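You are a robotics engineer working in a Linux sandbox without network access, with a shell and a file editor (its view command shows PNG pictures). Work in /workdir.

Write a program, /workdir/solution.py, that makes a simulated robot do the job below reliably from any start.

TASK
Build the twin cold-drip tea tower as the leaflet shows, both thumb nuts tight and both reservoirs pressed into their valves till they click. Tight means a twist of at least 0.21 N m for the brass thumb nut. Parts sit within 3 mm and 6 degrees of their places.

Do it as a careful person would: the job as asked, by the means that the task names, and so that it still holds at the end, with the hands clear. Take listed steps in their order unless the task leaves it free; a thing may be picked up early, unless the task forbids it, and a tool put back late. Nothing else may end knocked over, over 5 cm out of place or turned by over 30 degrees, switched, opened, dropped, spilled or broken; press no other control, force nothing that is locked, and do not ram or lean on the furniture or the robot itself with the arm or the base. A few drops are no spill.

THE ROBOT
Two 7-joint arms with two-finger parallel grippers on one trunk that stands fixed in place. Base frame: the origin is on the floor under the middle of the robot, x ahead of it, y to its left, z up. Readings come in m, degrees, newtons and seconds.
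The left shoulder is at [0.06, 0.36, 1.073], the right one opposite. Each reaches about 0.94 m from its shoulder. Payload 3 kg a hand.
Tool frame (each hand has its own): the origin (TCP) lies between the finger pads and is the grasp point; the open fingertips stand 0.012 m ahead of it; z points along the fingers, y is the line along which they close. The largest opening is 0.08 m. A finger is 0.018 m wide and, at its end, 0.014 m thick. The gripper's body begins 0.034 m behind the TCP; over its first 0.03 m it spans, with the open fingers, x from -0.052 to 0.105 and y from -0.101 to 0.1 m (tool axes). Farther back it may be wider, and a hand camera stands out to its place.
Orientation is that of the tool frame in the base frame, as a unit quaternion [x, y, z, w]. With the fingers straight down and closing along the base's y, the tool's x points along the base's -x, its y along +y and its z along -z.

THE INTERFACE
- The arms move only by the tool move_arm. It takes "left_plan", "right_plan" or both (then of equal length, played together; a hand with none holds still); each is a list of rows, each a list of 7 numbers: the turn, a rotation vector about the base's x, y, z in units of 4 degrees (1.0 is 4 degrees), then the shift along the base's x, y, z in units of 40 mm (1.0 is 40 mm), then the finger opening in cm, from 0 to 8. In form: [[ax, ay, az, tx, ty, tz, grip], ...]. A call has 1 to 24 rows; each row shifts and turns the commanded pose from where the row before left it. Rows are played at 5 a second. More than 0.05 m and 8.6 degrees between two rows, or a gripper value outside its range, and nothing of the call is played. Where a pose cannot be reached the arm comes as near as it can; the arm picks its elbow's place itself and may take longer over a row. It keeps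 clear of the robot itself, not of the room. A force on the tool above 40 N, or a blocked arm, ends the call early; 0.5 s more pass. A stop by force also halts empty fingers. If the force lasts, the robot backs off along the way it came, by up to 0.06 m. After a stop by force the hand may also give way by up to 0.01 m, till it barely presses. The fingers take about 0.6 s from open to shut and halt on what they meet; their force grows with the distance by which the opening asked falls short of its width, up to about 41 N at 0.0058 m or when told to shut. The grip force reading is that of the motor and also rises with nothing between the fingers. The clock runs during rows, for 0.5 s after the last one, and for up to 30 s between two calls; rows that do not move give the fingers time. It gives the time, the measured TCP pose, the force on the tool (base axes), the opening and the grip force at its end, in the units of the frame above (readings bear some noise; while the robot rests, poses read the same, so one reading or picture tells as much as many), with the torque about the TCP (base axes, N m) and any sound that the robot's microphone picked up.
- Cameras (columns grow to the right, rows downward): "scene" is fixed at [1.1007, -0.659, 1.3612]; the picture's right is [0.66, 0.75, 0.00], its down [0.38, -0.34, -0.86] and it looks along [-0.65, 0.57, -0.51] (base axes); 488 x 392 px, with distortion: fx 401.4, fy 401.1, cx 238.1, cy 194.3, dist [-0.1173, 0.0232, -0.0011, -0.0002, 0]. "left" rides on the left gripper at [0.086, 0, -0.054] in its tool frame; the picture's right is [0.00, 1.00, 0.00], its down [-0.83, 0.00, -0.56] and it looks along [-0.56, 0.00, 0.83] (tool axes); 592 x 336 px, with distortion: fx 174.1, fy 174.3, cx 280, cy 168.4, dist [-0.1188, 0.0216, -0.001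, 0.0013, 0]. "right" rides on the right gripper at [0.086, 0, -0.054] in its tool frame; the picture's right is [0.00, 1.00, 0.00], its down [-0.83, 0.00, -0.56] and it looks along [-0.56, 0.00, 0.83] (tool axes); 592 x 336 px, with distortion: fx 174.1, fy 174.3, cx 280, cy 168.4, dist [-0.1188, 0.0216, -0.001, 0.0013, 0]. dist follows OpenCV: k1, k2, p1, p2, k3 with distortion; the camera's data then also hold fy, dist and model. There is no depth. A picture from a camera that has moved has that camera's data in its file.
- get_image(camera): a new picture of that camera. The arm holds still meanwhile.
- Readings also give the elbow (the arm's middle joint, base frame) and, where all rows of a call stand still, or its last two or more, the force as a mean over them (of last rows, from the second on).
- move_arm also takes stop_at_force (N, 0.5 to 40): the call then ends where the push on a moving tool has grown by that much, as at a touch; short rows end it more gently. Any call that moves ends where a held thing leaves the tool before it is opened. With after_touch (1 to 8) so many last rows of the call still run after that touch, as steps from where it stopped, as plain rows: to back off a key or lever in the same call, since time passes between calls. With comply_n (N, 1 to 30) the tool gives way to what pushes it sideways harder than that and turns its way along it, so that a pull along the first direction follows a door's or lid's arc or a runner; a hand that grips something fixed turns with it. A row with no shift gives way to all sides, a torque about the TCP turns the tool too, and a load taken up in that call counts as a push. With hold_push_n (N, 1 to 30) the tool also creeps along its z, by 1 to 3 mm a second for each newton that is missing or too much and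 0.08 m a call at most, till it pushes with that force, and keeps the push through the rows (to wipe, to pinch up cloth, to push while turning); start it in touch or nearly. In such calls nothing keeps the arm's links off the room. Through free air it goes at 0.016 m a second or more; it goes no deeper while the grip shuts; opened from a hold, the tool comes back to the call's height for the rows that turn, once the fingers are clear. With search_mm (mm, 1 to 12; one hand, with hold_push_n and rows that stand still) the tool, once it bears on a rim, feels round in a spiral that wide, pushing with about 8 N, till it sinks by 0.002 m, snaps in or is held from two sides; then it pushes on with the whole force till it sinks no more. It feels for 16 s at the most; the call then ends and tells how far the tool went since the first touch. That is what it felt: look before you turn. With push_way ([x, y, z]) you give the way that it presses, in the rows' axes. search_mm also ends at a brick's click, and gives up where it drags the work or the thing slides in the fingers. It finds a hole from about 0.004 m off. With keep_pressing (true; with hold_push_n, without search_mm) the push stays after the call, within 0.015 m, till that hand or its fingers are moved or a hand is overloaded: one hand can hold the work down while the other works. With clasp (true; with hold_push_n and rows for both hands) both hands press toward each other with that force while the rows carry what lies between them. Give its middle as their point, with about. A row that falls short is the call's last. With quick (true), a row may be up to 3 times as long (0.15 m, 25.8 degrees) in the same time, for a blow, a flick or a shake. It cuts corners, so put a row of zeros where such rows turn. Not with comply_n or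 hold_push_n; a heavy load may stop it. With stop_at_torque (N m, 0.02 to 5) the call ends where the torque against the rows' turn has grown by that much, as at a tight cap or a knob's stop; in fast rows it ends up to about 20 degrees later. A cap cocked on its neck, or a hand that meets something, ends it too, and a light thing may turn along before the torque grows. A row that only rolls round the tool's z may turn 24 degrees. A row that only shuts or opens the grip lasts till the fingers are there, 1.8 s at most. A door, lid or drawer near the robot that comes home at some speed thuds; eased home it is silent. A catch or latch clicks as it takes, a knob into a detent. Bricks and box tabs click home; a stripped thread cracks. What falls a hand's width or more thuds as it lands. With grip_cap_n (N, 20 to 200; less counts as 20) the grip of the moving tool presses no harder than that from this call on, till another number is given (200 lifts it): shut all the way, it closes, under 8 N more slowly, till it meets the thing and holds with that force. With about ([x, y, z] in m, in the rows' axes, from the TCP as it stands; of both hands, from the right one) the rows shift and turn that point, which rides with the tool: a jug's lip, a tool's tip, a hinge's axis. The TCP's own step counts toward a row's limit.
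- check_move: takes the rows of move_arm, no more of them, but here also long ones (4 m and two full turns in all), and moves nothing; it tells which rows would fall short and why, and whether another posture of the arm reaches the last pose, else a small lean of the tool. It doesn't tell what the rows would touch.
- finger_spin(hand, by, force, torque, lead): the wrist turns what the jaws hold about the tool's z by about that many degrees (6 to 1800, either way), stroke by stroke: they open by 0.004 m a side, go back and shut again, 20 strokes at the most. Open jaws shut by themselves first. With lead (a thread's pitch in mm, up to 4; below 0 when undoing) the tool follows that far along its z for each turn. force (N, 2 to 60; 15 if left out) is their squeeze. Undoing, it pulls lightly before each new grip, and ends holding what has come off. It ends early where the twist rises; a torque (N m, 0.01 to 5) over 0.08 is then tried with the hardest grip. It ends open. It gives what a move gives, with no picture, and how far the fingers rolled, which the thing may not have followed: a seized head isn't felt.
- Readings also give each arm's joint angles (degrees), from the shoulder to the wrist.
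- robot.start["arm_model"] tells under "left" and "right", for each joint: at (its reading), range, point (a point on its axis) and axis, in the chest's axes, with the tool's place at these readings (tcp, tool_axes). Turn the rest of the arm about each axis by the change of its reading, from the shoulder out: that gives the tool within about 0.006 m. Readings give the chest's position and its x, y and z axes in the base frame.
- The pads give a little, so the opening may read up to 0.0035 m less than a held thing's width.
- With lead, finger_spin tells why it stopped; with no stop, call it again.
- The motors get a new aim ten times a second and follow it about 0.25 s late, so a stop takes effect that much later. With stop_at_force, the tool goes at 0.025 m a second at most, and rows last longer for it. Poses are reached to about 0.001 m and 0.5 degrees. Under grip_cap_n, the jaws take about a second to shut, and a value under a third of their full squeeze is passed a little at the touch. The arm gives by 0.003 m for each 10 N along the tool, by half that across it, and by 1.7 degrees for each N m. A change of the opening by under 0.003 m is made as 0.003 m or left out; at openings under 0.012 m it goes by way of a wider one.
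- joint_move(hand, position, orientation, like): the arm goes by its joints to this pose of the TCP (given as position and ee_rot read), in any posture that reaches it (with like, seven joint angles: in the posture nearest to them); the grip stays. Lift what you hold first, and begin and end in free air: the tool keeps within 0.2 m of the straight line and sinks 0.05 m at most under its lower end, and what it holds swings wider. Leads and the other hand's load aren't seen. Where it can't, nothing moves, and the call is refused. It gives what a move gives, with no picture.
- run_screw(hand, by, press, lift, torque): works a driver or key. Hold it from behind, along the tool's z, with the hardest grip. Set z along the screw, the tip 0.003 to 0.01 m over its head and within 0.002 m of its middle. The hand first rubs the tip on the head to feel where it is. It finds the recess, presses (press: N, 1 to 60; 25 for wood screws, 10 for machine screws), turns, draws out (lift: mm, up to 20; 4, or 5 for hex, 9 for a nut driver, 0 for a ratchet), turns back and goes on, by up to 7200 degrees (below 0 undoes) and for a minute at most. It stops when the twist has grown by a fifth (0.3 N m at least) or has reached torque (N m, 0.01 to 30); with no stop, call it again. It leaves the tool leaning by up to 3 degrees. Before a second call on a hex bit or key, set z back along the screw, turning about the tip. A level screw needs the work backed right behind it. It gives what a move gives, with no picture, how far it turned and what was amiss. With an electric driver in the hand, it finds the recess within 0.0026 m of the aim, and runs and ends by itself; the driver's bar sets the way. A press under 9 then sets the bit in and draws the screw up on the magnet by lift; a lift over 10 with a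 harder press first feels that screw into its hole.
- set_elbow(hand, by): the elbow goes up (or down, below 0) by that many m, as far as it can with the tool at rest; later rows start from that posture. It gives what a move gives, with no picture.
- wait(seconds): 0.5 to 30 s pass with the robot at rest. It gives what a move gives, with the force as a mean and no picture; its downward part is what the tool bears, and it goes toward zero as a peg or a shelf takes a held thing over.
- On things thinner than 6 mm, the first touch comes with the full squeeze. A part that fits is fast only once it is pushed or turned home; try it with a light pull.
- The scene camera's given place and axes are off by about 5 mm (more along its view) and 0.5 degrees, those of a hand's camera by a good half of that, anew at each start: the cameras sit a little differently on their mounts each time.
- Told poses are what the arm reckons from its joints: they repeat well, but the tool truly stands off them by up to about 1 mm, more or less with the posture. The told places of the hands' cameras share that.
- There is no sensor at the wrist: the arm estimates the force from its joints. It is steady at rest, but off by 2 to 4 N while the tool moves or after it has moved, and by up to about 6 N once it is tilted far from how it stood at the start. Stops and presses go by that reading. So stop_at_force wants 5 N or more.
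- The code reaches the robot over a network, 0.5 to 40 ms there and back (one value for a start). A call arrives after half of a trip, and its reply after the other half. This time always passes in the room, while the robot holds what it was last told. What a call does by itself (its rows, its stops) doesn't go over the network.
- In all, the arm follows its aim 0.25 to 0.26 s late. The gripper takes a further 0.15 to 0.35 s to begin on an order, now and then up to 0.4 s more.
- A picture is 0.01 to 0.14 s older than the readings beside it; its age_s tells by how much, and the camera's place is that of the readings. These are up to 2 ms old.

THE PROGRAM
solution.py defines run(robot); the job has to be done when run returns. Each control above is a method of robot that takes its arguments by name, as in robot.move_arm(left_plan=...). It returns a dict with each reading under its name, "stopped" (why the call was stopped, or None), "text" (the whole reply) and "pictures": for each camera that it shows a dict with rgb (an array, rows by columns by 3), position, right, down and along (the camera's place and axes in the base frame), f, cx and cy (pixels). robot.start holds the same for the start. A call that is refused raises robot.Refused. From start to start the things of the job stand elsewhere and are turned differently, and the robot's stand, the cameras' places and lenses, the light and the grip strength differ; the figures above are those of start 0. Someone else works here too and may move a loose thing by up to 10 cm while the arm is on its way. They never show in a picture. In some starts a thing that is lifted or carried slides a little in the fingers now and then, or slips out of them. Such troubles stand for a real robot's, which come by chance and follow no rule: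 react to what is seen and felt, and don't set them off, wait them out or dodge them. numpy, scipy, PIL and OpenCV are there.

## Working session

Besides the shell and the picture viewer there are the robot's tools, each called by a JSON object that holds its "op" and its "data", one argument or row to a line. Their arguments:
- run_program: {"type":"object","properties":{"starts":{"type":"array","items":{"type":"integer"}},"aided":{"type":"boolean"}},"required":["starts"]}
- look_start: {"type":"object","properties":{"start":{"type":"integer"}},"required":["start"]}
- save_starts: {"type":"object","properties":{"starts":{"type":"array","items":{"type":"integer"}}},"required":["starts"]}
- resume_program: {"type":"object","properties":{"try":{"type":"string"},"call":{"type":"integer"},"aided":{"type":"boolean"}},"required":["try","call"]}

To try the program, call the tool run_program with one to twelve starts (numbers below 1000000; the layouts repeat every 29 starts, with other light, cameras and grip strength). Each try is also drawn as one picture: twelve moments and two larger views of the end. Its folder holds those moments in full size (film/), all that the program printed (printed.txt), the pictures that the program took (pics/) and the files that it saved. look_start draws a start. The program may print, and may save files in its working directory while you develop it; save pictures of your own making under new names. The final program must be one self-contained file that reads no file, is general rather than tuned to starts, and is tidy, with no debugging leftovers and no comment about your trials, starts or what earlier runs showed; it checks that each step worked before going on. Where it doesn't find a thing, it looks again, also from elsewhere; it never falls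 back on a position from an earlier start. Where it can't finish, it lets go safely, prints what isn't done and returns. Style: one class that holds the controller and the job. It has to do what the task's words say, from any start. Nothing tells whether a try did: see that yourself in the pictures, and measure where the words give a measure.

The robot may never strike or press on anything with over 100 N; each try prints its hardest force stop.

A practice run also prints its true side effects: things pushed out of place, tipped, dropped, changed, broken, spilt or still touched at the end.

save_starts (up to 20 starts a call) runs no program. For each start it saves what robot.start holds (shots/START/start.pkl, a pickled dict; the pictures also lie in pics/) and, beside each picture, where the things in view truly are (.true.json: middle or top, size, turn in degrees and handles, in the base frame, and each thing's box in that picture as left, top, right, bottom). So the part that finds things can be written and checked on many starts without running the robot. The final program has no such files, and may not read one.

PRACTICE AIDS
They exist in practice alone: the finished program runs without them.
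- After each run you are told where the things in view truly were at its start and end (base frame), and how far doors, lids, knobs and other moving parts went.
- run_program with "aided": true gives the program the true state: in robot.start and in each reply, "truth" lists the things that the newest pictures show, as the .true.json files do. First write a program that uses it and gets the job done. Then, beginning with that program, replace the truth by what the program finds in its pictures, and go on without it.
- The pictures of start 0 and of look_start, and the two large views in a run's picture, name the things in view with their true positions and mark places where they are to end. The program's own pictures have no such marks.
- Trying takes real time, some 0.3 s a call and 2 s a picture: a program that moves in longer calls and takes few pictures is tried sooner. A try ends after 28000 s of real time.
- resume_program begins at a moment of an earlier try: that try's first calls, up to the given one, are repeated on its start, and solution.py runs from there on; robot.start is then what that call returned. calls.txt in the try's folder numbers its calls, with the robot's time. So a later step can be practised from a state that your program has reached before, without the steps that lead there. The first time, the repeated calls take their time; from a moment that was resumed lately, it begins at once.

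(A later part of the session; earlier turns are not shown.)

```bash
cd /workdir; wc -l src/*; cat src/a_head.py
```

```text
  252 src/a_head.py
  468 src/b_move.py
  254 src/c_see.py
  455 src/d_job.py
  106 src/z_dev.py
 1535 total
"""Builds the twin cold-drip tea tower with two arms and their hand cameras.

Parts are found by colour, located by fitting their outlines to the pictures, taken with a grasp that
keeps the arm clear of everything else, and lowered into place under a force guard.
Lengths are in metres, angles in degrees; a part's own frame has its origin in the middle of its top.
"""
from types import SimpleNamespace as Record

import cv2
import numpy as np
from scipy.spatial.transform import Rotation

TABLE = 0.74
BASE_TOP = 0.766
ROD_TOP = 0.99
ROD_STEP = 0.974  # where the threaded studs widen into the rods
ROD_X = 0.112
SEAT_X = 0.042
ELBOW_Y = 0.385  # the wall stands close beside the left shoulder
SAFE_GAP = 0.003
TIGHT_GAP = 0.001
TWIST = 0.3  # N m; well above the 0.21 asked for, since the reading is noisy
PITCH = 1.25  # mm
MAX_SETBACKS = 12
IN_HOLDERS = ("brew glass", "valve", "reservoir")
HANDS = ("left", "right")
PARKED = {"left": np.array([0.47, 0.37, 1.18]), "right": np.array([0.47, -0.43, 1.18])}
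UP = np.array([0.0, 0.0, 1.0])
FINGERS_DOWN = np.diag([-1.0, 1.0, -1.0])
CAMERA_AXES = Rotation.from_euler("xyz", [-34.24, 0, 90], degrees=True).as_matrix()
CAMERA_PLACE = np.array([0.0859, 0.0, -0.0543])

# Mean and spread of log brightness, log red/green and log blue/green, all relative to the table.
COLOURS = {
    "table": ((-0.08, 0.01, 0.0), (0.26, 0.045, 0.055)),
    "wood": ((0.18, -0.085, 0.115), (0.15, 0.035, 0.045)),
    "amber": ((-0.36, 0.09, -0.1), (0.16, 0.06, 0.09)),
    "black": ((-1.2, -0.23, 0.42), (0.35, 0.08, 0.10)),
    "grey": ((-0.1, -0.24, 0.42), (0.22, 0.05, 0.06)),
    "white": ((0.38, -0.235, 0.39), (0.14, 0.05, 0.07)),
    "glass": ((-0.11, -0.11, 0.245), (0.13, 0.04, 0.06)),
    "gold": ((0.1, -0.05, -0.29), (0.4, 0.09, 0.10)),
    "bronze": ((-0.6, 0.24, -0.58), (0.22, 0.09, 0.18)),
    "blue": ((-0.6, -0.4, 0.85), (0.35, 0.25, 0.22)),
}


# Outline elements. shade is +1 where the part is brighter than what lies beyond the edge, -1 where darker.
def ring(z, r, x=0.0, half="all", shade=0):
    return Record(form="ring", at=np.array([x, 0, z]), r=r, half=half, shade=shade)


def flanks(z0, z1, r, x=0.0, shade=0):
    return Record(form="flanks", at=np.array([x, 0, z0]), height=z1 - z0, r=r, shade=shade)


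def frame(hx, y0, y1, z0, z1, shade=0):
    corners = np.array([[-hx, y0, z0], [hx, y0, z0], [hx, y1, z1], [-hx, y1, z1]])
    at = corners.mean(0)
    return [Record(form="line", at=at, a=corners[i - 1] - at, b=corners[i] - at, shade=shade) for i in range(4)]


def moved(outline, x, z):
    return [Record(**{**vars(element), "at": element.at + (x, 0, z)}) for element in outline]


# Colour probes: the share of these points at height z that has (or, if not wanted, lacks) the colours.
def disc(colours, z, r0, r1, wanted=True):
    points = np.mgrid[-r1:r1 + 1e-6:0.001, -r1:r1 + 1e-6:0.001].reshape(2, -1).T
    radius = np.hypot(*points.T)
    return Record(colours=colours, z=z, points=points[(radius >= r0) & (radius <= r1)], wanted=wanted)


def strip(colours, z, x0, x1, y0, y1, wanted=True):
    points = np.mgrid[x0:x1:0.001, y0:y1:0.001].reshape(2, -1).T
    return Record(colours=colours, z=z, points=points, wanted=wanted)


def board(hx, hy):
    return [strip("wood", -0.002, -hx + 0.004, hx - 0.004, -hy + 0.003, hy - 0.003),
            strip("wood", -0.002, -hx, hx, hy + 0.004, hy + 0.012, False),
            strip("wood", -0.002, -hx, hx, -hy - 0.012, -hy - 0.004, False),
            strip("wood", -0.002, hx + 0.004, hx + 0.014, -hy, hy, False),
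            strip("wood", -0.002, -hx - 0.014, -hx - 0.004, -hy, hy, False)]


SHEET = 0.307 * np.array([np.sin(np.radians(30)), np.cos(np.radians(30))])

# top: height of a part's top as it is laid out; solids: (radius, depth of top, depth of bottom).
KINDS = {
    "base": Record(
        top=BASE_TOP, yaws=range(-88, 92, 4), probes=board(0.135, 0.055),
        outline=frame(0.135, -0.055, 0.055, 0, 0, 1) + [
            element for side in (-1, 1) for element in (
                flanks(0.005, 0.08, 0.0086, side * ROD_X), flanks(0.095, 0.219, 0.004, side * ROD_X),
                ring(0, 0.0293, side * SEAT_X, "near"))]),
    "leaflet": Record(
        top=TABLE, yaws=range(-12, 13, 2),
        probes=[strip("white grey", 0, -0.205, 0.205, 0.001, 0.007),
                strip("white grey", 0, -0.205, 0.205, -0.01, -0.002, False)] + [
                    strip("white grey", 0.05, x - 0.006, x + 0.006, 0.02, 0.036, abs(x) < 0.212)
                    for x in (-0.222, -0.204, 0.204, 0.222)],
        outline=frame(0.212, 0.0025, SHEET[0], 0.0043, SHEET[1], 1)),
    "beaker": Record(
        top=0.806, width=0.056, depth=0.01, probes=[disc("glass", -0.045, 0, 0.02), disc("glass", -0.064, 0, 0.024)],
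        solids=[(0.028, 0, 0.066)],
        outline=[ring(0, 0.028), ring(0, 0.0255), flanks(-0.062, -0.004, 0.028), ring(-0.066, 0.028, half="near")]),
    "shelf": Record(
        top=0.767, width=0.052, depth=0.003, yaws=range(-88, 92, 4), probes=board(0.13, 0.026), solids=[(0.0, 0, 0.015)],
        outline=frame(0.13, -0.026, 0.026, 0, 0) + [
            ring(0, r, side * x) for side in (-1, 1) for x, r in ((SEAT_X, 0.0119), (ROD_X, 0.0046))]),
    "brew glass": Record(
        top=0.832, width=0.054, depth=0.01, probes=[disc("amber bronze", -0.012, 0, 0.02), disc("amber bronze", -0.04, 0, 0.02),
                           disc("grey", -0.055, 0.024, 0.04)],
        solids=[(0.027, 0, 0.055), (0.011, 0.055, 0.082)],
        outline=[ring(0, 0.027), ring(0, 0.0242), flanks(-0.052, -0.004, 0.0265), ring(-0.055, 0.026, half="near")]),
    "filter": Record(
        top=0.804, width=0.012, depth=0.001, probes=[disc("white", -0.061, 0.005, 0.019), disc("white", -0.061, 0.027, 0.033, False)],
        solids=[(0.006, 0, 0.014), (0.002, 0.014, 0.061), (0.0225, 0.061, 0.064)],
        outline=[ring(-0.061, 0.0225, half="far", shade=1), ring(-0.063, 0.0225, half="near", shade=1),
                 ring(0, 0.006, half="far"), flanks(-0.013, -0.002, 0.006), ring(-0.014, 0.006, half="near")]),
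    "spacer": Record(
        top=0.832, width=0.0174, depth=0.001, probes=[disc("bronze", -0.075, 0, 0.005), disc("bronze", -0.045, 0, 0.005),
                           disc("bronze gold", -0.015, 0, 0.005), disc("bronze", 0.03, 0, 0.005, False)],
        solids=[(0.0087, 0, 0.092)],
        outline=[ring(0, 0.0087), ring(0, 0.0047, shade=-1), flanks(-0.09, -0.003, 0.0087),
                 ring(-0.092, 0.0087, half="near")]),
    "nut": Record(
        top=0.757, width=0.029, depth=0.004, probes=[disc("gold", 0, 0.006, 0.013), disc("gold", 0, 0.019, 0.025, False)],
        solids=[(0.015, 0, 0.011), (0.009, 0.011, 0.017)],
        outline=[ring(0, 0.0145), ring(0, 0.004, shade=-1), ring(-0.011, 0.0145, half="near")]),
    "valve": Record(
        top=0.792, width=0.034, depth=0.004, probes=[disc("black", 0, 0, 0.015), disc("black", 0, 0.022, 0.028, False)],
        solids=[(0.017, 0, 0.015), (0.011, 0.015, 0.043)],
        outline=[ring(0, 0.017, half="far"), ring(0, 0.007, shade=-1), flanks(-0.014, -0.001, 0.017),
                 ring(-0.015, 0.017, half="near")]),
    "reservoir": Record(
        top=0.824, width=0.056, depth=0.012, probes=[disc("blue", -0.012, 0, 0.022), disc("blue", -0.05, 0, 0.022)],
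        solids=[(0.028, 0, 0.067), (0.0065, 0.067, 0.081)],
        outline=[ring(0, 0.028), ring(0, 0.0252), flanks(-0.063, -0.004, 0.0275), ring(-0.067, 0.027, half="near")]),
    "lid": Record(
        top=0.768, width=0.015, depth=0.003, probes=[disc("wood", -0.014, 0.012, 0.026), disc("wood", -0.014, 0.034, 0.04, False),
                           disc("gold bronze", -0.004, 0, 0.006)],
        solids=[(0.0075, 0, 0.014), (0.029, 0.014, 0.02), (0.024, 0.02, 0.028)],
        outline=[ring(-0.014, 0.029), ring(-0.02, 0.029, half="near"), ring(0, 0.0075, half="far"),
                 flanks(-0.013, -0.002, 0.0075), ring(-0.014, 0.0075, half="near")]),
}

# How the parts that can fall over come to lie: the lean of their axis and the height of their origin.
FALLEN = {"beaker": (90, 0.028), "brew glass": (90, 0.027), "filter": (105, 0.0058), "spacer": (90, 0.0087),
          "valve": (78, 0.0197), "reservoir": (90, 0.028)}


def turn(vector):
    """The rotation matrix of a rotation vector in radians."""
    return cv2.Rodrigues(np.asarray(vector, float))[0]


def placed(position, yaw=0.0, lean=0.0):
    """A pose that is upright, or whose top leans toward the heading yaw."""
    return Record(p=np.array(position, float), R=turn(UP * np.radians(yaw)) @ turn([0, np.radians(lean), 0]))


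def carried(tool, grip):
    """The pose of a part in the room, given its pose in the tool's frame."""
    return Record(p=tool.p + tool.R @ grip.p, R=tool.R @ grip.R)


def heading(pose):
    return np.degrees(np.arctan2(-pose.R[0, 1], pose.R[1, 1]))


def lean_toward(pose, yaw):
    return np.degrees(np.arctan2(pose.R[:2, 2] @ (np.cos(np.radians(yaw)), np.sin(np.radians(yaw))), pose.R[2, 2]))


def fallen(pose):
    return pose.R[2, 2] < 0.7


def settled(pose):
    """A fitted pose made exactly upright or, for a fallen part, rid of any turn about its own axis."""
    if not fallen(pose):
        return placed(pose.p, heading(pose))
    yaw = np.degrees(np.arctan2(pose.R[1, 2], pose.R[0, 2]))
    return placed(pose.p, yaw, lean_toward(pose, yaw))


def attitude(angles):
    """The tool's axes for a yaw, a tilt about the closing line and a roll, all from fingers down."""
    return Rotation.from_euler("ZYX", angles, degrees=True).as_matrix() @ FINGERS_DOWN


def angles_of(axes, near_yaw):
    yaw, tilt, roll = Rotation.from_matrix(axes @ FINGERS_DOWN).as_euler("ZYX", degrees=True)
    return np.array([near_yaw + (yaw - near_yaw + 180) % 360 - 180, tilt, roll])


def pad_reach(tilt):
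    """How far below its middle a finger's square pad reaches at this tilt."""
    return 0.009 * (abs(np.cos(np.radians(tilt))) + abs(np.sin(np.radians(tilt))))


def shifts(x, y, z, step, tilt=0):
    """A grid of shifts, and of turns about y by whole degrees, that reaches this far to either side."""
    ranges = [np.arange(-round(r / step), round(r / step) + 1) * step for r in (x, y, z)]
    return np.stack(np.meshgrid(*ranges, [0], np.radians(np.arange(-tilt, tilt + 1)), [0]), -1).reshape(-1, 6)


def column(centre, top, radius=0.0, half=(0.0, 0.0), yaw=0.0, bottom=0.0, slope=0.0):
    """An upright box with rounded corners, which also serves as a cylinder; its top may rise along its y."""
    return [centre[0], centre[1], np.cos(np.radians(yaw)), np.sin(np.radians(yaw)), *half, radius, top, bottom, slope]


def distances(points, columns, hollow_below=False):
    """Signed distance of each point from each column; unless hollow_below, they reach down to the floor."""
    cx, cy, c, s, hx, hy, radius, top, bottom, slope = np.array(columns, np.float32).T
    x, y, z = np.moveaxis(points.astype(np.float32), -1, 0)[..., None]
    across = c * (y - cy) - s * (x - cx)
    u, v = np.abs(c * (x - cx) + s * (y - cy)) - hx, np.abs(across) - hy
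    side = np.hypot(np.maximum(u, 0), np.maximum(v, 0)) + np.minimum(np.maximum(u, v), 0) - radius
    high = (z - top - slope * across) / np.hypot(1, slope)
    if hollow_below:
        high = np.maximum(high, bottom - z)
    return np.hypot(np.maximum(side, 0), np.maximum(high, 0)) + np.minimum(np.maximum(side, high), 0)


def beads(xs, ys, zs, radius):
    """Spheres (x, y, z, radius) on a grid."""
    return np.stack(np.meshgrid(xs, ys, zs, [radius]), -1).reshape(-1, 4)


# Seats on the tower in the leaflet's order: the part, its places along the tower, the height of its top when
# home, how far above that it meets its hole or rod, how far above it comes to rest, and what it is lined up with.
STEPS = [
    ("beaker", (-SEAT_X, SEAT_X), 0.827, 0.005, 0.0, "base"),
    ("shelf", (0.0,), 0.8665, 0.139, 0.0, "rods"),
    ("brew glass", (-SEAT_X, SEAT_X), 0.923, 0.026, 0.0, "shelf"),
    ("filter", (-SEAT_X, SEAT_X), 0.936, 0.051, 0.0, "brew glass"),
    ("spacer", (-ROD_X, ROD_X), 0.959, 0.124, 0.0, "rod"),
    ("shelf", (0.0,), 0.9735, 0.032, 0.0, "rods"),
    ("nut", (-ROD_X, ROD_X), 0.9905, 0.017, 0.009, "rod"),
    ("valve", (-SEAT_X, SEAT_X), 0.9885, 0.028, 0.0, "shelf"),
    ("reservoir", (-SEAT_X, SEAT_X), 1.0555, 0.014, 0.001, "valve"),
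    ("lid", (-SEAT_X, SEAT_X), 1.0755, 0.008, 0.0, "reservoir"),
]


class Setback(Exception):
    """A step did not work; the message says what was seen or felt."""
```

```bash
cd /workdir; cat src/b_move.py
```

```text
class TeaTower:
    def __init__(self, robot):
        self.robot = robot
        self.reading = robot.start
        self.arms = {hand: self.make_arm(hand, side) for hand, side in zip(HANDS, (1, -1))}
        self.tower = None
        self.leaflet = None
        self.loose = []
        self.holders = []
        self.holes = []
        self.work_area = None
        self.misses = []
        self.heard = []
        self.sweeps = 0
        self.seats = [Record(kind=kind, step=step, x=x, top=top, entry=entry, short=short, guide=guide,
                             filled=False, fast=not short, tries=0)
                      for step, (kind, places, top, entry, short, guide) in enumerate(STEPS) for x in places]

    def make_arm(self, hand, side):
        arm = Record(hand=hand, side=side, held=None, parked=False, offsets=[], level=0.0,
                     shoulder=self.reading["chest position"] + np.array(self.reading["arm_model"][hand]["point"][1]),
                     p=np.array(self.reading[hand + "_position"]), opening=0.08,
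                     angles=angles_of(Rotation.from_quat(self.reading[hand + "_ee_rot"]).as_matrix(), 0),
                     mount=Record(p=CAMERA_PLACE.copy(), R=CAMERA_AXES.copy()))
        across, levels = np.linspace(-0.092, 0.092, 19), np.linspace(-0.1, -0.044, 6)
        shell = np.vstack([beads([-1, 1], across, levels, 0.01), beads([0], across, levels[-1:], 0.01),
                           beads([0], across[[0, -1]], levels[:-1], 0.01)])
        middle, back = 1 - np.abs(shell[:, 1]) / 0.092, np.minimum((-0.034 - shell[:, 2]) / 0.055, 1)
        shell[:, 0] *= 0.009 + 0.003 * middle + (0.005 + 0.006 * middle) * back
        around = np.arange(20) * np.pi / 10
        arm.body = np.vstack([
            shell,
            beads([-0.048, -0.04], np.linspace(-0.012, 0.012, 5), np.linspace(-0.076, -0.044, 5), 0.005),
            [[0.092, 0, -0.064, 0.021]], np.linspace([0.03, 0, -0.1, 0.008], [0.08, 0, -0.07, 0.008], 6),
            [[0.035 * np.cos(a), 0.035 * np.sin(a), z, 0.011] for a in around for z in (-0.116, -0.135, -0.155)],
            beads([-0.004, 0.004], [-0.08, -0.065, -0.05, 0.05, 0.065, 0.08], [-0.127], 0.021)])
        return arm

    # ------------------------------------------------------------------ moving

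    def rows(self, arm, position=None, angles=None, step=0.045):
        """The rows of a straight move from where the arm was last sent."""
        position = arm.p if position is None else np.array(position, float)
        angles = arm.angles if angles is None else np.array(angles, float)
        count = int(max(1, np.ceil(np.linalg.norm(position - arm.p) / step),
                        np.ceil(np.linalg.norm(angles - arm.angles) / 8)))
        axes = attitude(np.linspace(arm.angles, angles, count + 1))
        turns = Rotation.from_matrix(axes[1:] @ axes[:-1].transpose(0, 2, 1)).as_rotvec(degrees=True)
        shift = (position - arm.p) / count
        arm.p, arm.angles = position, angles
        return [[*map(float, np.r_[vector / 4, shift / 0.04]), 100 * arm.opening] for vector in turns]

    def note(self, reply):
        self.reading = reply
        if reply.get("heard"):
            self.heard.append(str(reply["heard"]))

    def play(self, plans, rest=0, **options):
        """Plays each hand's rows, then rest rows that stand still. Returns why it was stopped, or None."""
        length = max(map(len, plans.values())) + rest
        for first in range(0, length, 24):
            chunk = {hand + "_plan": (rows + [[0.0] * 6 + [100 * self.arms[hand].opening]] * length)[
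                first:min(first + 24, length)] for hand, rows in plans.items()}
            starts = {hand: self.told_position(self.arms[hand]) for hand in plans}
            self.note(self.robot.move_arm(**chunk, **options))
            stopped = self.reading["stopped"]
            if stopped:
                for hand in plans:
                    self.resync(self.arms[hand])
                    if "blocked" in stopped:
                        self.back_off(self.arms[hand], starts[hand])
                return stopped
        return None

    def back_off(self, arm, start):
        way = start - arm.p
        rows = self.rows(arm, arm.p + way * min(1.0, 0.06 / (np.linalg.norm(way) + 1e-6)), step=0.015)
        self.note(self.robot.move_arm(**{arm.hand + "_plan": rows}))

    def told_position(self, arm):
        return np.array(self.reading[arm.hand + "_position"]) - (np.mean(arm.offsets, 0) if arm.offsets else 0)

    def resync(self, arm):
        """Takes over the measured pose where it differs from the expected one by more than its noise."""
        position = self.told_position(arm)
        angles = angles_of(Rotation.from_quat(self.reading[arm.hand + "_ee_rot"]).as_matrix(), arm.angles[0])
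        arm.p = position if np.linalg.norm((position - arm.p)[:2]) > 0.003 else np.r_[arm.p[:2], position[2]]
        if np.abs(angles - arm.angles).max() > 2:
            arm.angles = angles

    def go(self, arm, position=None, angles=None, step=0.045, rest=0):
        """A straight move through free air."""
        self.check(self.play({arm.hand: self.rows(arm, position, angles, step)}, rest))

    def set_fingers(self, arm, opening):
        arm.opening = float(np.clip(opening, 0, 0.08))
        self.play({arm.hand: []}, 3)
        return self.reading[arm.hand + "_grip_width"]

    def look(self, arm):
        """A picture from the resting arm; it also tells exactly where the tool stands."""
        picture = self.robot.get_image(camera=arm.hand)["pictures"][arm.hand]
        view = self.make_view(arm.hand, picture, self.reading[arm.hand + "_grip_width"])
        arm.offsets.append(self.reading[arm.hand + "_position"] - view.p)
        arm.p, arm.angles = view.p.copy(), angles_of(view.R, arm.angles[0])
        if arm.held:
            view.load = self.solids_of(arm.held.kind, carried(view, arm.held.grip))
        return view

    def travel_height(self, arm, angles):
        """The height of the tool at which it and its load pass over everything."""
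        tool = Record(p=np.zeros(3), R=attitude(angles))
        spheres = self.hand_spheres(arm, 0.08)
        hang = (spheres[:, 3] - spheres[:, :3] @ tool.R[2]).max()
        if arm.held:
            hang = max(hang, *(-solid[8] for solid in self.solids_of(arm.held.kind, carried(tool, arm.held.grip))))
        return max([ROD_TOP + 0.01] + [seat.top for seat in self.seats if seat.filled]) + 0.025 + hang

    def within_reach(self, arm, position, angles):
        """This position, drawn toward the shoulder as far as the arm needs, or ahead as far as the elbow does."""
        position, axes = np.array(position, float), attitude(angles)
        while self.wrist(arm, position, axes).elbow[1] > ELBOW_Y and position[0] < 0.55:
            position[0] += 0.005
        while self.wrist(arm, position, axes).stretch > 0.7145:
            position[:2] += 0.005 * (arm.shoulder - position)[:2]
        return position

    def bent_rows(self, arm, start, end, angles, step=0.04):
        """Rows along the line from start to end, bent where it leaves the arm's reach."""
        count = int(max(np.linalg.norm(end - start) / step, np.linalg.norm(angles - arm.angles) / 7.8)) + 1
        stations = zip(np.linspace(start, end, count + 1)[1:], np.linspace(arm.angles, angles, count + 1)[1:])
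        return [row for place, turned in stations for row in self.rows(arm, self.within_reach(arm, place, turned), turned)]

    def travel(self, arm, position, angles, rest=3):
        """Goes to a pose from above, by way of a height that clears everything."""
        other = self.arms[HANDS[arm.hand == "left"]]
        if not other.parked:
            self.park(other)
        arm.parked = False
        height = max(self.travel_height(arm, arm.angles), self.travel_height(arm, angles))
        self.rise(arm, height)
        above = np.r_[position[:2], max(height, position[2])]
        descent = above[2] - position[2] > 0.001
        self.check(self.play({arm.hand: self.bent_rows(arm, arm.p, above, angles)}, 0 if descent else rest))
        if descent:
            self.untwist(arm)
            self.check(self.play({arm.hand: self.bent_rows(arm, above, position, angles, 0.035)}, rest))

    @staticmethod
    def check(stopped):
        if stopped:
            raise Setback(f"a move ended early ({stopped})")

    def rise(self, arm, height):
        if arm.p[2] < height - 0.003:
            self.check(self.play({arm.hand: self.bent_rows(arm, arm.p, np.r_[arm.p[:2], height], arm.angles)}))

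    def untwist(self, arm):
        """Undoes the twist that the upper arm gathers from move to move and that would swing the elbow out."""
        joints, axes = list(self.reading[arm.hand + "_joint angles"]), attitude(arm.angles)
        if abs(joints[2]) > 18:
            reach = self.wrist(arm, arm.p, axes).centre - arm.shoulder
            joints[0], joints[2] = float(-arm.side * np.degrees(np.arctan2(reach[1], reach[0]))), 0.0
            self.note(self.robot.joint_move(hand=arm.hand, position=arm.p.tolist(), like=joints,
                                            orientation=Rotation.from_matrix(axes).as_quat().tolist()))

    def park(self, arm):
        self.rise(arm, self.travel_height(arm, arm.angles))
        self.check(self.play({arm.hand: self.bent_rows(arm, arm.p, PARKED[arm.hand], np.zeros(3))}))
        self.untwist(arm)
        arm.parked = True

    # ------------------------------------------------------------------ keeping clear

    @staticmethod
    def wrist(arm, position, axes):
        """Where the wrist and the elbow stand for a tool pose, with the elbow up."""
        down = axes[:, 2]
        forearm = outward = (position - 0.207 * down - arm.shoulder) * (1, 1, 0)
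        for _ in range(3):
            out = forearm + 0.8 * outward / np.linalg.norm(outward)
            out = out - down * (out @ down)
            out /= np.linalg.norm(out)
            centre = position - 0.207 * down - 0.088 * out
            stretch = np.linalg.norm(centre - arm.shoulder)
            line = (centre - arm.shoulder) / stretch
            lift = (UP - line * line[2]) / np.hypot(*line[:2])
            bend = np.arccos(min(1.0, (stretch ** 2 + 0.3928 ** 2 - 0.3266 ** 2) / (2 * stretch * 0.3928)))
            forearm = line * np.cos(bend + 0.2116) - lift * np.sin(bend + 0.2116)
        return Record(centre=centre, out=out, left=np.cross(out, down), forearm=forearm, stretch=stretch,
                      elbow=centre - 0.3928 * (line * np.cos(bend) - lift * np.sin(bend)))

    @staticmethod
    def hand_spheres(arm, opening):
        fingers = [beads([-0.005, 0.005], side * (opening / 2 + np.array(ys)), zs, 0.005) for side in (-1, 1)
                   for ys, zs in (((0.005, 0.011), (0.007, -0.002)), ((0.016,), (-0.011,)), ((0.022,), (-0.02, -0.03)))]
        return np.vstack([arm.body] + fingers)

    def solids_of(self, kind, pose):
        solids, yaw, axis = [], heading(pose), pose.R[:, 2]
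        for radius, top, bottom in KINDS[kind].solids:
            if fallen(pose):
                middle, half = pose.p - axis * (top + bottom) / 2, (bottom - top) / 2
                long, high = np.array([[half, radius], [radius, half]]) @ (np.hypot(*axis[:2]), abs(axis[2]))
                solids.append(column(middle, middle[2] + high, 0, (long, radius), yaw, middle[2] - high))
            else:
                half = (0.13, 0.026) if kind == "shelf" else (0.0, 0.0)
                solids.append(column(pose.p, pose.p[2] - top, radius, half, yaw, pose.p[2] - bottom))
        return solids

    def seat_pose(self, seat):
        place = self.tower.p + self.tower.R[:, 0] * seat.x
        return placed([*place[:2], seat.top], heading(self.tower))

    def tower_solids(self, without=()):
        """The tower as built so far, but for the parts in these seats."""
        solids = [column(self.tower.p, BASE_TOP - 0.001, 0, (0.135, 0.055), heading(self.tower))]
        for side in (-1, 1):
            rod = self.tower.p + self.tower.R[:, 0] * side * ROD_X
            solids += [column(rod, ROD_TOP, 0.004), column(rod, 0.851, 0.0086)]
        return solids + [solid for seat in self.seats if seat.filled and all(seat is not other for other in without)
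                         for solid in self.solids_of(seat.kind, self.seat_pose(seat))]

    def loose_solids(self, *without):
        return [solid for part in self.loose if all(part is not other for other in without)
                for solid in self.solids_of(part.kind, part.pose)]

    def obstacles(self, *without):
        foot, behind, yaw = self.leaflet.p, self.leaflet.R[:, 1], heading(self.leaflet)
        sheet = column(foot, TABLE, 0, (0.22, SHEET[0]), yaw, slope=SHEET[1] / SHEET[0])
        wall = column(foot + behind * 0.72, 2.0, 0, (1.0, 0.5), yaw)
        return [sheet, wall] + self.tower_solids() + self.loose_solids(*without) + self.holders

    def strain(self, arm, position, angles, opening, obstacles, own):
        """A cost for the tool standing here, and the least clearance; own is the part between the fingers."""
        axes = attitude(angles)
        wrist = self.wrist(arm, position, axes)
        bearing = np.degrees(np.arctan2(*(position - arm.shoulder)[1::-1]))
        spin = np.degrees(np.arctan2(axes[:, 1] @ wrist.out, axes[:, 1] @ wrist.left))
        spin = arm.side * (angles[0] - bearing + (bearing - spin - angles[0] + 180) % 360 - 180)
        crossing = PARKED[HANDS[arm.hand == "left"]] - position
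        skew = abs(wrist.forearm @ wrist.left)
        if (wrist.stretch > 0.714 or wrist.forearm @ wrist.out < -0.3 or skew > 0.35 or not -200 <= spin <= 110
                or np.hypot(*crossing[:2]) < 0.3 or -arm.side * crossing[1] < 0.16
                or np.hypot(*(wrist.centre - arm.shoulder)[:2]) < 0.225
                or arm.side > 0 and self.wrist(arm, np.r_[position[:2], 1.12], axes).elbow[1] > ELBOW_Y):
            return np.inf, -np.inf
        hand = self.hand_spheres(arm, opening)
        links = np.array([(0, 0, -0.012, 0.058), (0, 0, 0.04, 0.058), (0, 0, 0.082, 0.06), (0.045, 0, 0, 0.057),
                          (0, 0.05, 0.085, 0.055), (0, 0.1, 0.075, 0.052), (0, 0.15, 0.05, 0.055)]
                         + [(0, back, 0, 0.063) for back in np.arange(0.08, 0.4, 0.04)])
        centres = np.vstack([hand[:, :3] @ axes.T + position,
                             wrist.centre + links[:, :3] @ [wrist.out, -wrist.forearm, -arm.side * wrist.left]])
        radii = np.r_[hand[:, 3], links[:, 3]][:, None]
        body = len(arm.body)
        centres[body:len(hand), 2] += 0.002
        gaps = np.r_[(distances(centres, obstacles) - radii).min(0),
                     (distances(centres[:body], own + [column(position, TABLE, 1.0)]) - radii[:body]).min(0)]
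        cost = (np.maximum(0.02 - gaps, 0) ** 2 / 0.02 + 8 * np.maximum(0.004 - gaps, 0)).sum()
        cost += 15 * max(0, wrist.stretch - 0.68) ** 2 + 0.02 * skew + 3e-5 * max(0, abs(spin + 46) - 100) + 1e-3 * max(0, abs(spin + 46) - 142)
        return cost, gaps.min()

    @staticmethod
    def tool_pose(kind, pose, grasp, yaw, taking=False):
        """Where the tool stands to hold the part in this pose; only to take it, it may stand aside."""
        lean = lean_toward(pose, yaw)
        angles = np.array([yaw, grasp.tilt + lean, grasp.roll])
        depth = grasp.depth - pad_reach(grasp.tilt) + pad_reach(0)
        pad = pose.p + placed(UP, yaw, lean).R @ [grasp.along, taking * grasp.aside, -depth]
        return pad - 0.003 * attitude(angles)[:, 2], angles

    def best_yaw(self, arm, kind, pose, grasp, obstacles, taking):
        """The least strained way to stand at a part with this grasp, as (cost, clearance, yaw)."""
        def attempt(yaw):
            cost, gap = self.strain(arm, *self.tool_pose(kind, pose, grasp, yaw, taking), opening, obstacles, own)
            return cost + 1e-5 * abs(yaw - bearing), gap, yaw

        opening, own = grasp.opening if taking else KINDS[kind].width + 0.01, self.solids_of(kind, pose)
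        bearing = np.degrees(np.arctan2(*(pose.p - arm.shoulder)[1::-1]))
        is_round = kind != "shelf" and not fallen(pose)
        yaws = bearing + np.arange(-216, 217, 12) if is_round else heading(pose) + np.arange(-360, 361, 180)
        yaws = [yaw for yaw in yaws
                if abs(arm.side * (yaw - bearing) + 46) < 175 and abs(grasp.tilt + lean_toward(pose, yaw)) < 65]
        best = min(map(attempt, yaws), default=(np.inf, -np.inf, 0.0))
        if is_round and best[0] < np.inf:
            best = min(best, *map(attempt, best[2] + np.array([-8, -4, 4, 8])))
        return best

    @staticmethod
    def grasps(part, fine):
        """The ways to hold a part, the plainest first; fine adds steps between them and shallower grips."""
        model, shelf = KINDS[part.kind], part.kind == "shelf"
        if fallen(part.pose):
            lean, found = lean_toward(part.pose, heading(part.pose)), []
            for tilt in (*range(28, 64, 5), *range(70, 150, 10)):
                for depth in (0.005, 0.011) if tilt < 65 else (0.008, model.solids[0][2] / 2):
                    lack = TABLE + 0.002 + pad_reach(lean - tilt) - part.pose.p[2] + depth * part.pose.R[2, 2]
                    found += [Record(tilt=side * tilt, along=side * max(lack, 0), aside=0.0, roll=0, depth=depth,
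                                     opening=min(0.08, model.width + 0.02), cost=2e-4 * abs(tilt - lean) - depth / 2)
                              for side in (-1, 1)]
            return sorted(found, key=lambda grasp: grasp.cost)
        tilts = range(-30, 31, 5 if fine else 10) if shelf else range(-52, 53, 4) if fine else range(-40, 41, 8)
        alongs = np.arange(-0.045, 0.05, 0.01) if shelf else (-0.004, 0.0, 0.004) if fine else (0.0,)
        depths = (model.depth, 0.003) if fine and model.depth > 0.005 else (model.depth,)
        dodges = [(0.0, 0)] + [(side * aside, -side * roll) for side in (-1, 1) if shelf
                               for aside, roll in ((0, 4), (0.005, 4), (0.005, 8), (0.011, 8), (0.011, 12))]
        found = [Record(tilt=tilt, along=along, aside=aside, roll=roll, depth=depth,
                        opening=min(0.08, model.width + (0.012 + 2 * abs(aside) if shelf else 0.02)),
                        cost=5e-4 * abs(tilt) + 0.15 * abs(along) + 0.5 * abs(aside) + 1.5e-3 * abs(roll) - depth)
                 for tilt in tilts for along in alongs for depth in depths for aside, roll in dodges]
        return sorted(found, key=lambda grasp: grasp.cost)

    def plan(self, parts, goals, fine=False, grasps=None):
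        """Chooses which of the parts goes to which goal pose, with which arm and grasp; gap is the least clearance."""
        kind, best = parts[0].kind, Record(cost=np.inf, gap=-np.inf)
        for part in parts:
            obstacles, puts = np.float32(self.obstacles(part)), {}
            for grasp in grasps or self.grasps(part, fine):
                for arm in self.arms.values():
                    cost = grasp.cost + 0.002 * arm.parked
                    if cost >= best.cost:
                        continue
                    take = self.best_yaw(arm, kind, part.pose, grasp, obstacles, True)
                    if cost + take[0] >= best.cost:
                        continue
                    key = (arm.hand, grasp.tilt, grasp.along, grasp.roll, grasp.depth)
                    if key not in puts:
                        puts[key] = min(self.best_yaw(arm, kind, goal, grasp, obstacles, False) + (number,)
                                        for number, goal in enumerate(goals))
                    put = puts[key]
                    if cost + take[0] + put[0] < best.cost:
                        best = Record(cost=cost + take[0] + put[0], gap=min(take[1], put[1]), part=part, arm=arm,
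                                      grasp=grasp, take_yaw=take[2], put_yaw=put[2], goal=put[3], spot=None)
        if best.gap < TIGHT_GAP and not (fine or grasps or fallen(parts[0].pose)):
            return self.plan(parts, goals, True)
        return best

    def polish(self, plan, goals):
        """Varies the grasp of a tight plan a little, for more clearance."""
        if not -0.01 < plan.gap < SAFE_GAP or fallen(plan.part.pose):
            return plan
        grasp, rolls = plan.grasp, (0, -2, 2) if plan.part.kind == "shelf" else (0,)
        return self.plan([plan.part], goals, grasps=[
            Record(**{**vars(grasp), "tilt": grasp.tilt + tilt, "roll": grasp.roll + roll,
                      "depth": max(0.0, grasp.depth - lift), "cost": lift})
            for lift in (0.0, 0.003) for tilt in (0, -2, 2, -4, 4) for roll in rolls])

    def outlook(self, part):
        """The clearance with which the part can be fitted when its turn comes."""
        loose, seats = self.loose, self.seats
        step = min(seat.step for seat in seats if seat.kind == part.kind and not seat.filled)
        later = {seat.kind for seat in seats if seat.step > step}
        self.loose = [other for other in loose if other.kind in later]
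        self.seats = [Record(**{**vars(seat), "filled": seat.filled or seat.step < step}) for seat in seats]
        plan = self.plan([part], [self.seat_pose(seat) for seat in seats if seat.step == step])
        self.loose, self.seats = loose, seats
        return plan.gap

    def room_to_take(self, part, without=None):
        """The best clearance with which the part can be taken now, if the part without were gone."""
        obstacles = np.float32(self.obstacles(part, without))
        return max(self.best_yaw(arm, part.kind, part.pose, grasp, obstacles, True)[1]
                   for grasp in self.grasps(part, True) for arm in self.arms.values())

    def clearings(self, part):
        """Roomy places on the table, the roomiest first."""
        grid = np.mgrid[0.3:0.86:0.02, -0.24:0.3:0.02, TABLE:TABLE + 1].T.reshape(-1, 3)
        inside = [cv2.pointPolygonTest(self.work_area, (x, y), True) >= -0.01 for x, y, _ in grid]
        ends = np.linspace(-0.11, 0.11, 5) if part.kind == "shelf" else [0.0]
        room = np.min([distances(grid + [x, 0, 0.001], self.obstacles(part)).min(1) for x in ends], 0)
        places = []
        for cell in np.argsort(-room):
            if inside[cell] and room[cell] > 0.045 and all(np.linalg.norm(grid[cell] - p) > 0.06 for p in places):
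                places.append(grid[cell])
        return places[:10]

    def free_spots(self, part):
        """Where the part can be stood: a roomy place on the table, or an empty holder that takes its neck."""
        solids = KINDS[part.kind].solids
        if part.kind not in IN_HOLDERS:
            return [placed(place + solids[-1][2] * UP) for place in self.clearings(part)[:6]]
        return [placed(hole.p + solids[0][2] * UP) for hole in self.holes if hole.radius >= solids[1][0]
                and all(np.hypot(*(other.pose.p - hole.p)[:2]) > 0.05 for other in self.loose)]

    def neighbours(self, part, reach):
        return [other for other in self.loose if np.hypot(*(other.pose.p - part.pose.p)[:2]) < reach]

    def plan_detour(self, part, sake):
        """A plan that moves the part to a spot where it is easy to take and in nobody's way, or None.

        The part sake is the one that needs the room.
        """
        home = part.pose
        for spot in self.free_spots(part) if part.detours < 2 else []:
            plan = self.plan([part], [spot])
            part.pose = plan.spot = spot
            good = (plan.gap > TIGHT_GAP and (sake is part or self.room_to_take(sake) > TIGHT_GAP)
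                    and all(self.outlook(other) > TIGHT_GAP for other in self.neighbours(part, 0.13)))
            part.pose = home
            if good:
                return plan
        return None

    def plan_righting(self, part):
        """A plan that stands a fallen part up, or that first lays it where there is room to do so, or None."""
        spots = self.free_spots(part)
        plan = self.plan([part], spots) if spots else None
        if plan and plan.gap > TIGHT_GAP:
            plan.spot = spots[plan.goal]
            return plan
        (lean, height), length = FALLEN[part.kind], KINDS[part.kind].solids[-1][2]
        beds = [placed(place + placed(UP, yaw).R @ (length / 2, 0, height), yaw, lean)
                for place in self.clearings(part) for yaw in range(0, 360, 20)]
        moves = [self.plan([part], [bed]) for bed in beds]
        beds, moves = ([item for item, move in zip(items, moves) if move.gap > TIGHT_GAP] for items in (beds, moves))
        if not beds:
            return None
        spots += [self.seat_pose(seat) for seat in self.open_seats() if seat.kind == part.kind]
        loose, self.loose = self.loose, [other for other in self.loose if other is not part]
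        backward = self.plan([Record(kind=part.kind, pose=spot) for spot in spots], beds,
                             grasps=self.grasps(Record(kind=part.kind, pose=beds[0]), True))
        self.loose = loose
        if backward.gap < SAFE_GAP:
            return None
        moves[backward.goal].spot = beds[backward.goal]
        return moves[backward.goal]

    def plan_relief(self, part):
        """A plan that brings the part out of its tight place or moves a neighbour out of the way, or None."""
        if fallen(part.pose):
            plan = self.plan_righting(part) if part.detours < 4 else None
            if plan:
                return plan
        if self.room_to_take(part) > TIGHT_GAP:
            return None if part.kind in IN_HOLDERS or fallen(part.pose) else self.plan_detour(part, part)
        for other in self.neighbours(part, 0.16):
            if other is not part and self.room_to_take(part, other) > SAFE_GAP:
                detour = self.plan_detour(other, part)
                if detour:
                    return detour
        return None

    def open_seats(self):
        """The empty seats of the first step that is not complete."""
        step = min((seat.step for seat in self.seats if not seat.filled), default=None)
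        return [seat for seat in self.seats if seat.step == step and not seat.filled]

    def next_plan(self, seats):
        """What to take next: a part for one of these seats, or first one that must come out of a tight place."""
        parts = [part for part in self.loose if part.kind == seats[0].kind]
        if not parts:
            raise Setback(f"no {seats[0].kind} was found")
        goals = [self.seat_pose(seat) for seat in seats]
        plan = self.polish(self.plan(parts, goals), goals)
        awkward = parts if plan.gap < TIGHT_GAP else []
        for part in self.loose:
            if part.kind not in IN_HOLDERS + ("shelf", seats[0].kind) and part.weighed < seats[0].step:
                awkward = awkward + [part] * int(self.outlook(part) < TIGHT_GAP)
                part.weighed = seats[0].step if awkward and awkward[-1] is part else len(STEPS)
        for part in awkward:
            relief = self.plan_relief(part)
            if relief:
                for other in awkward:
                    other.weighed = -1
                return relief
        if plan.gap < -0.002:
            raise Setback(f"no {seats[0].kind} can be reached")
        return plan
```

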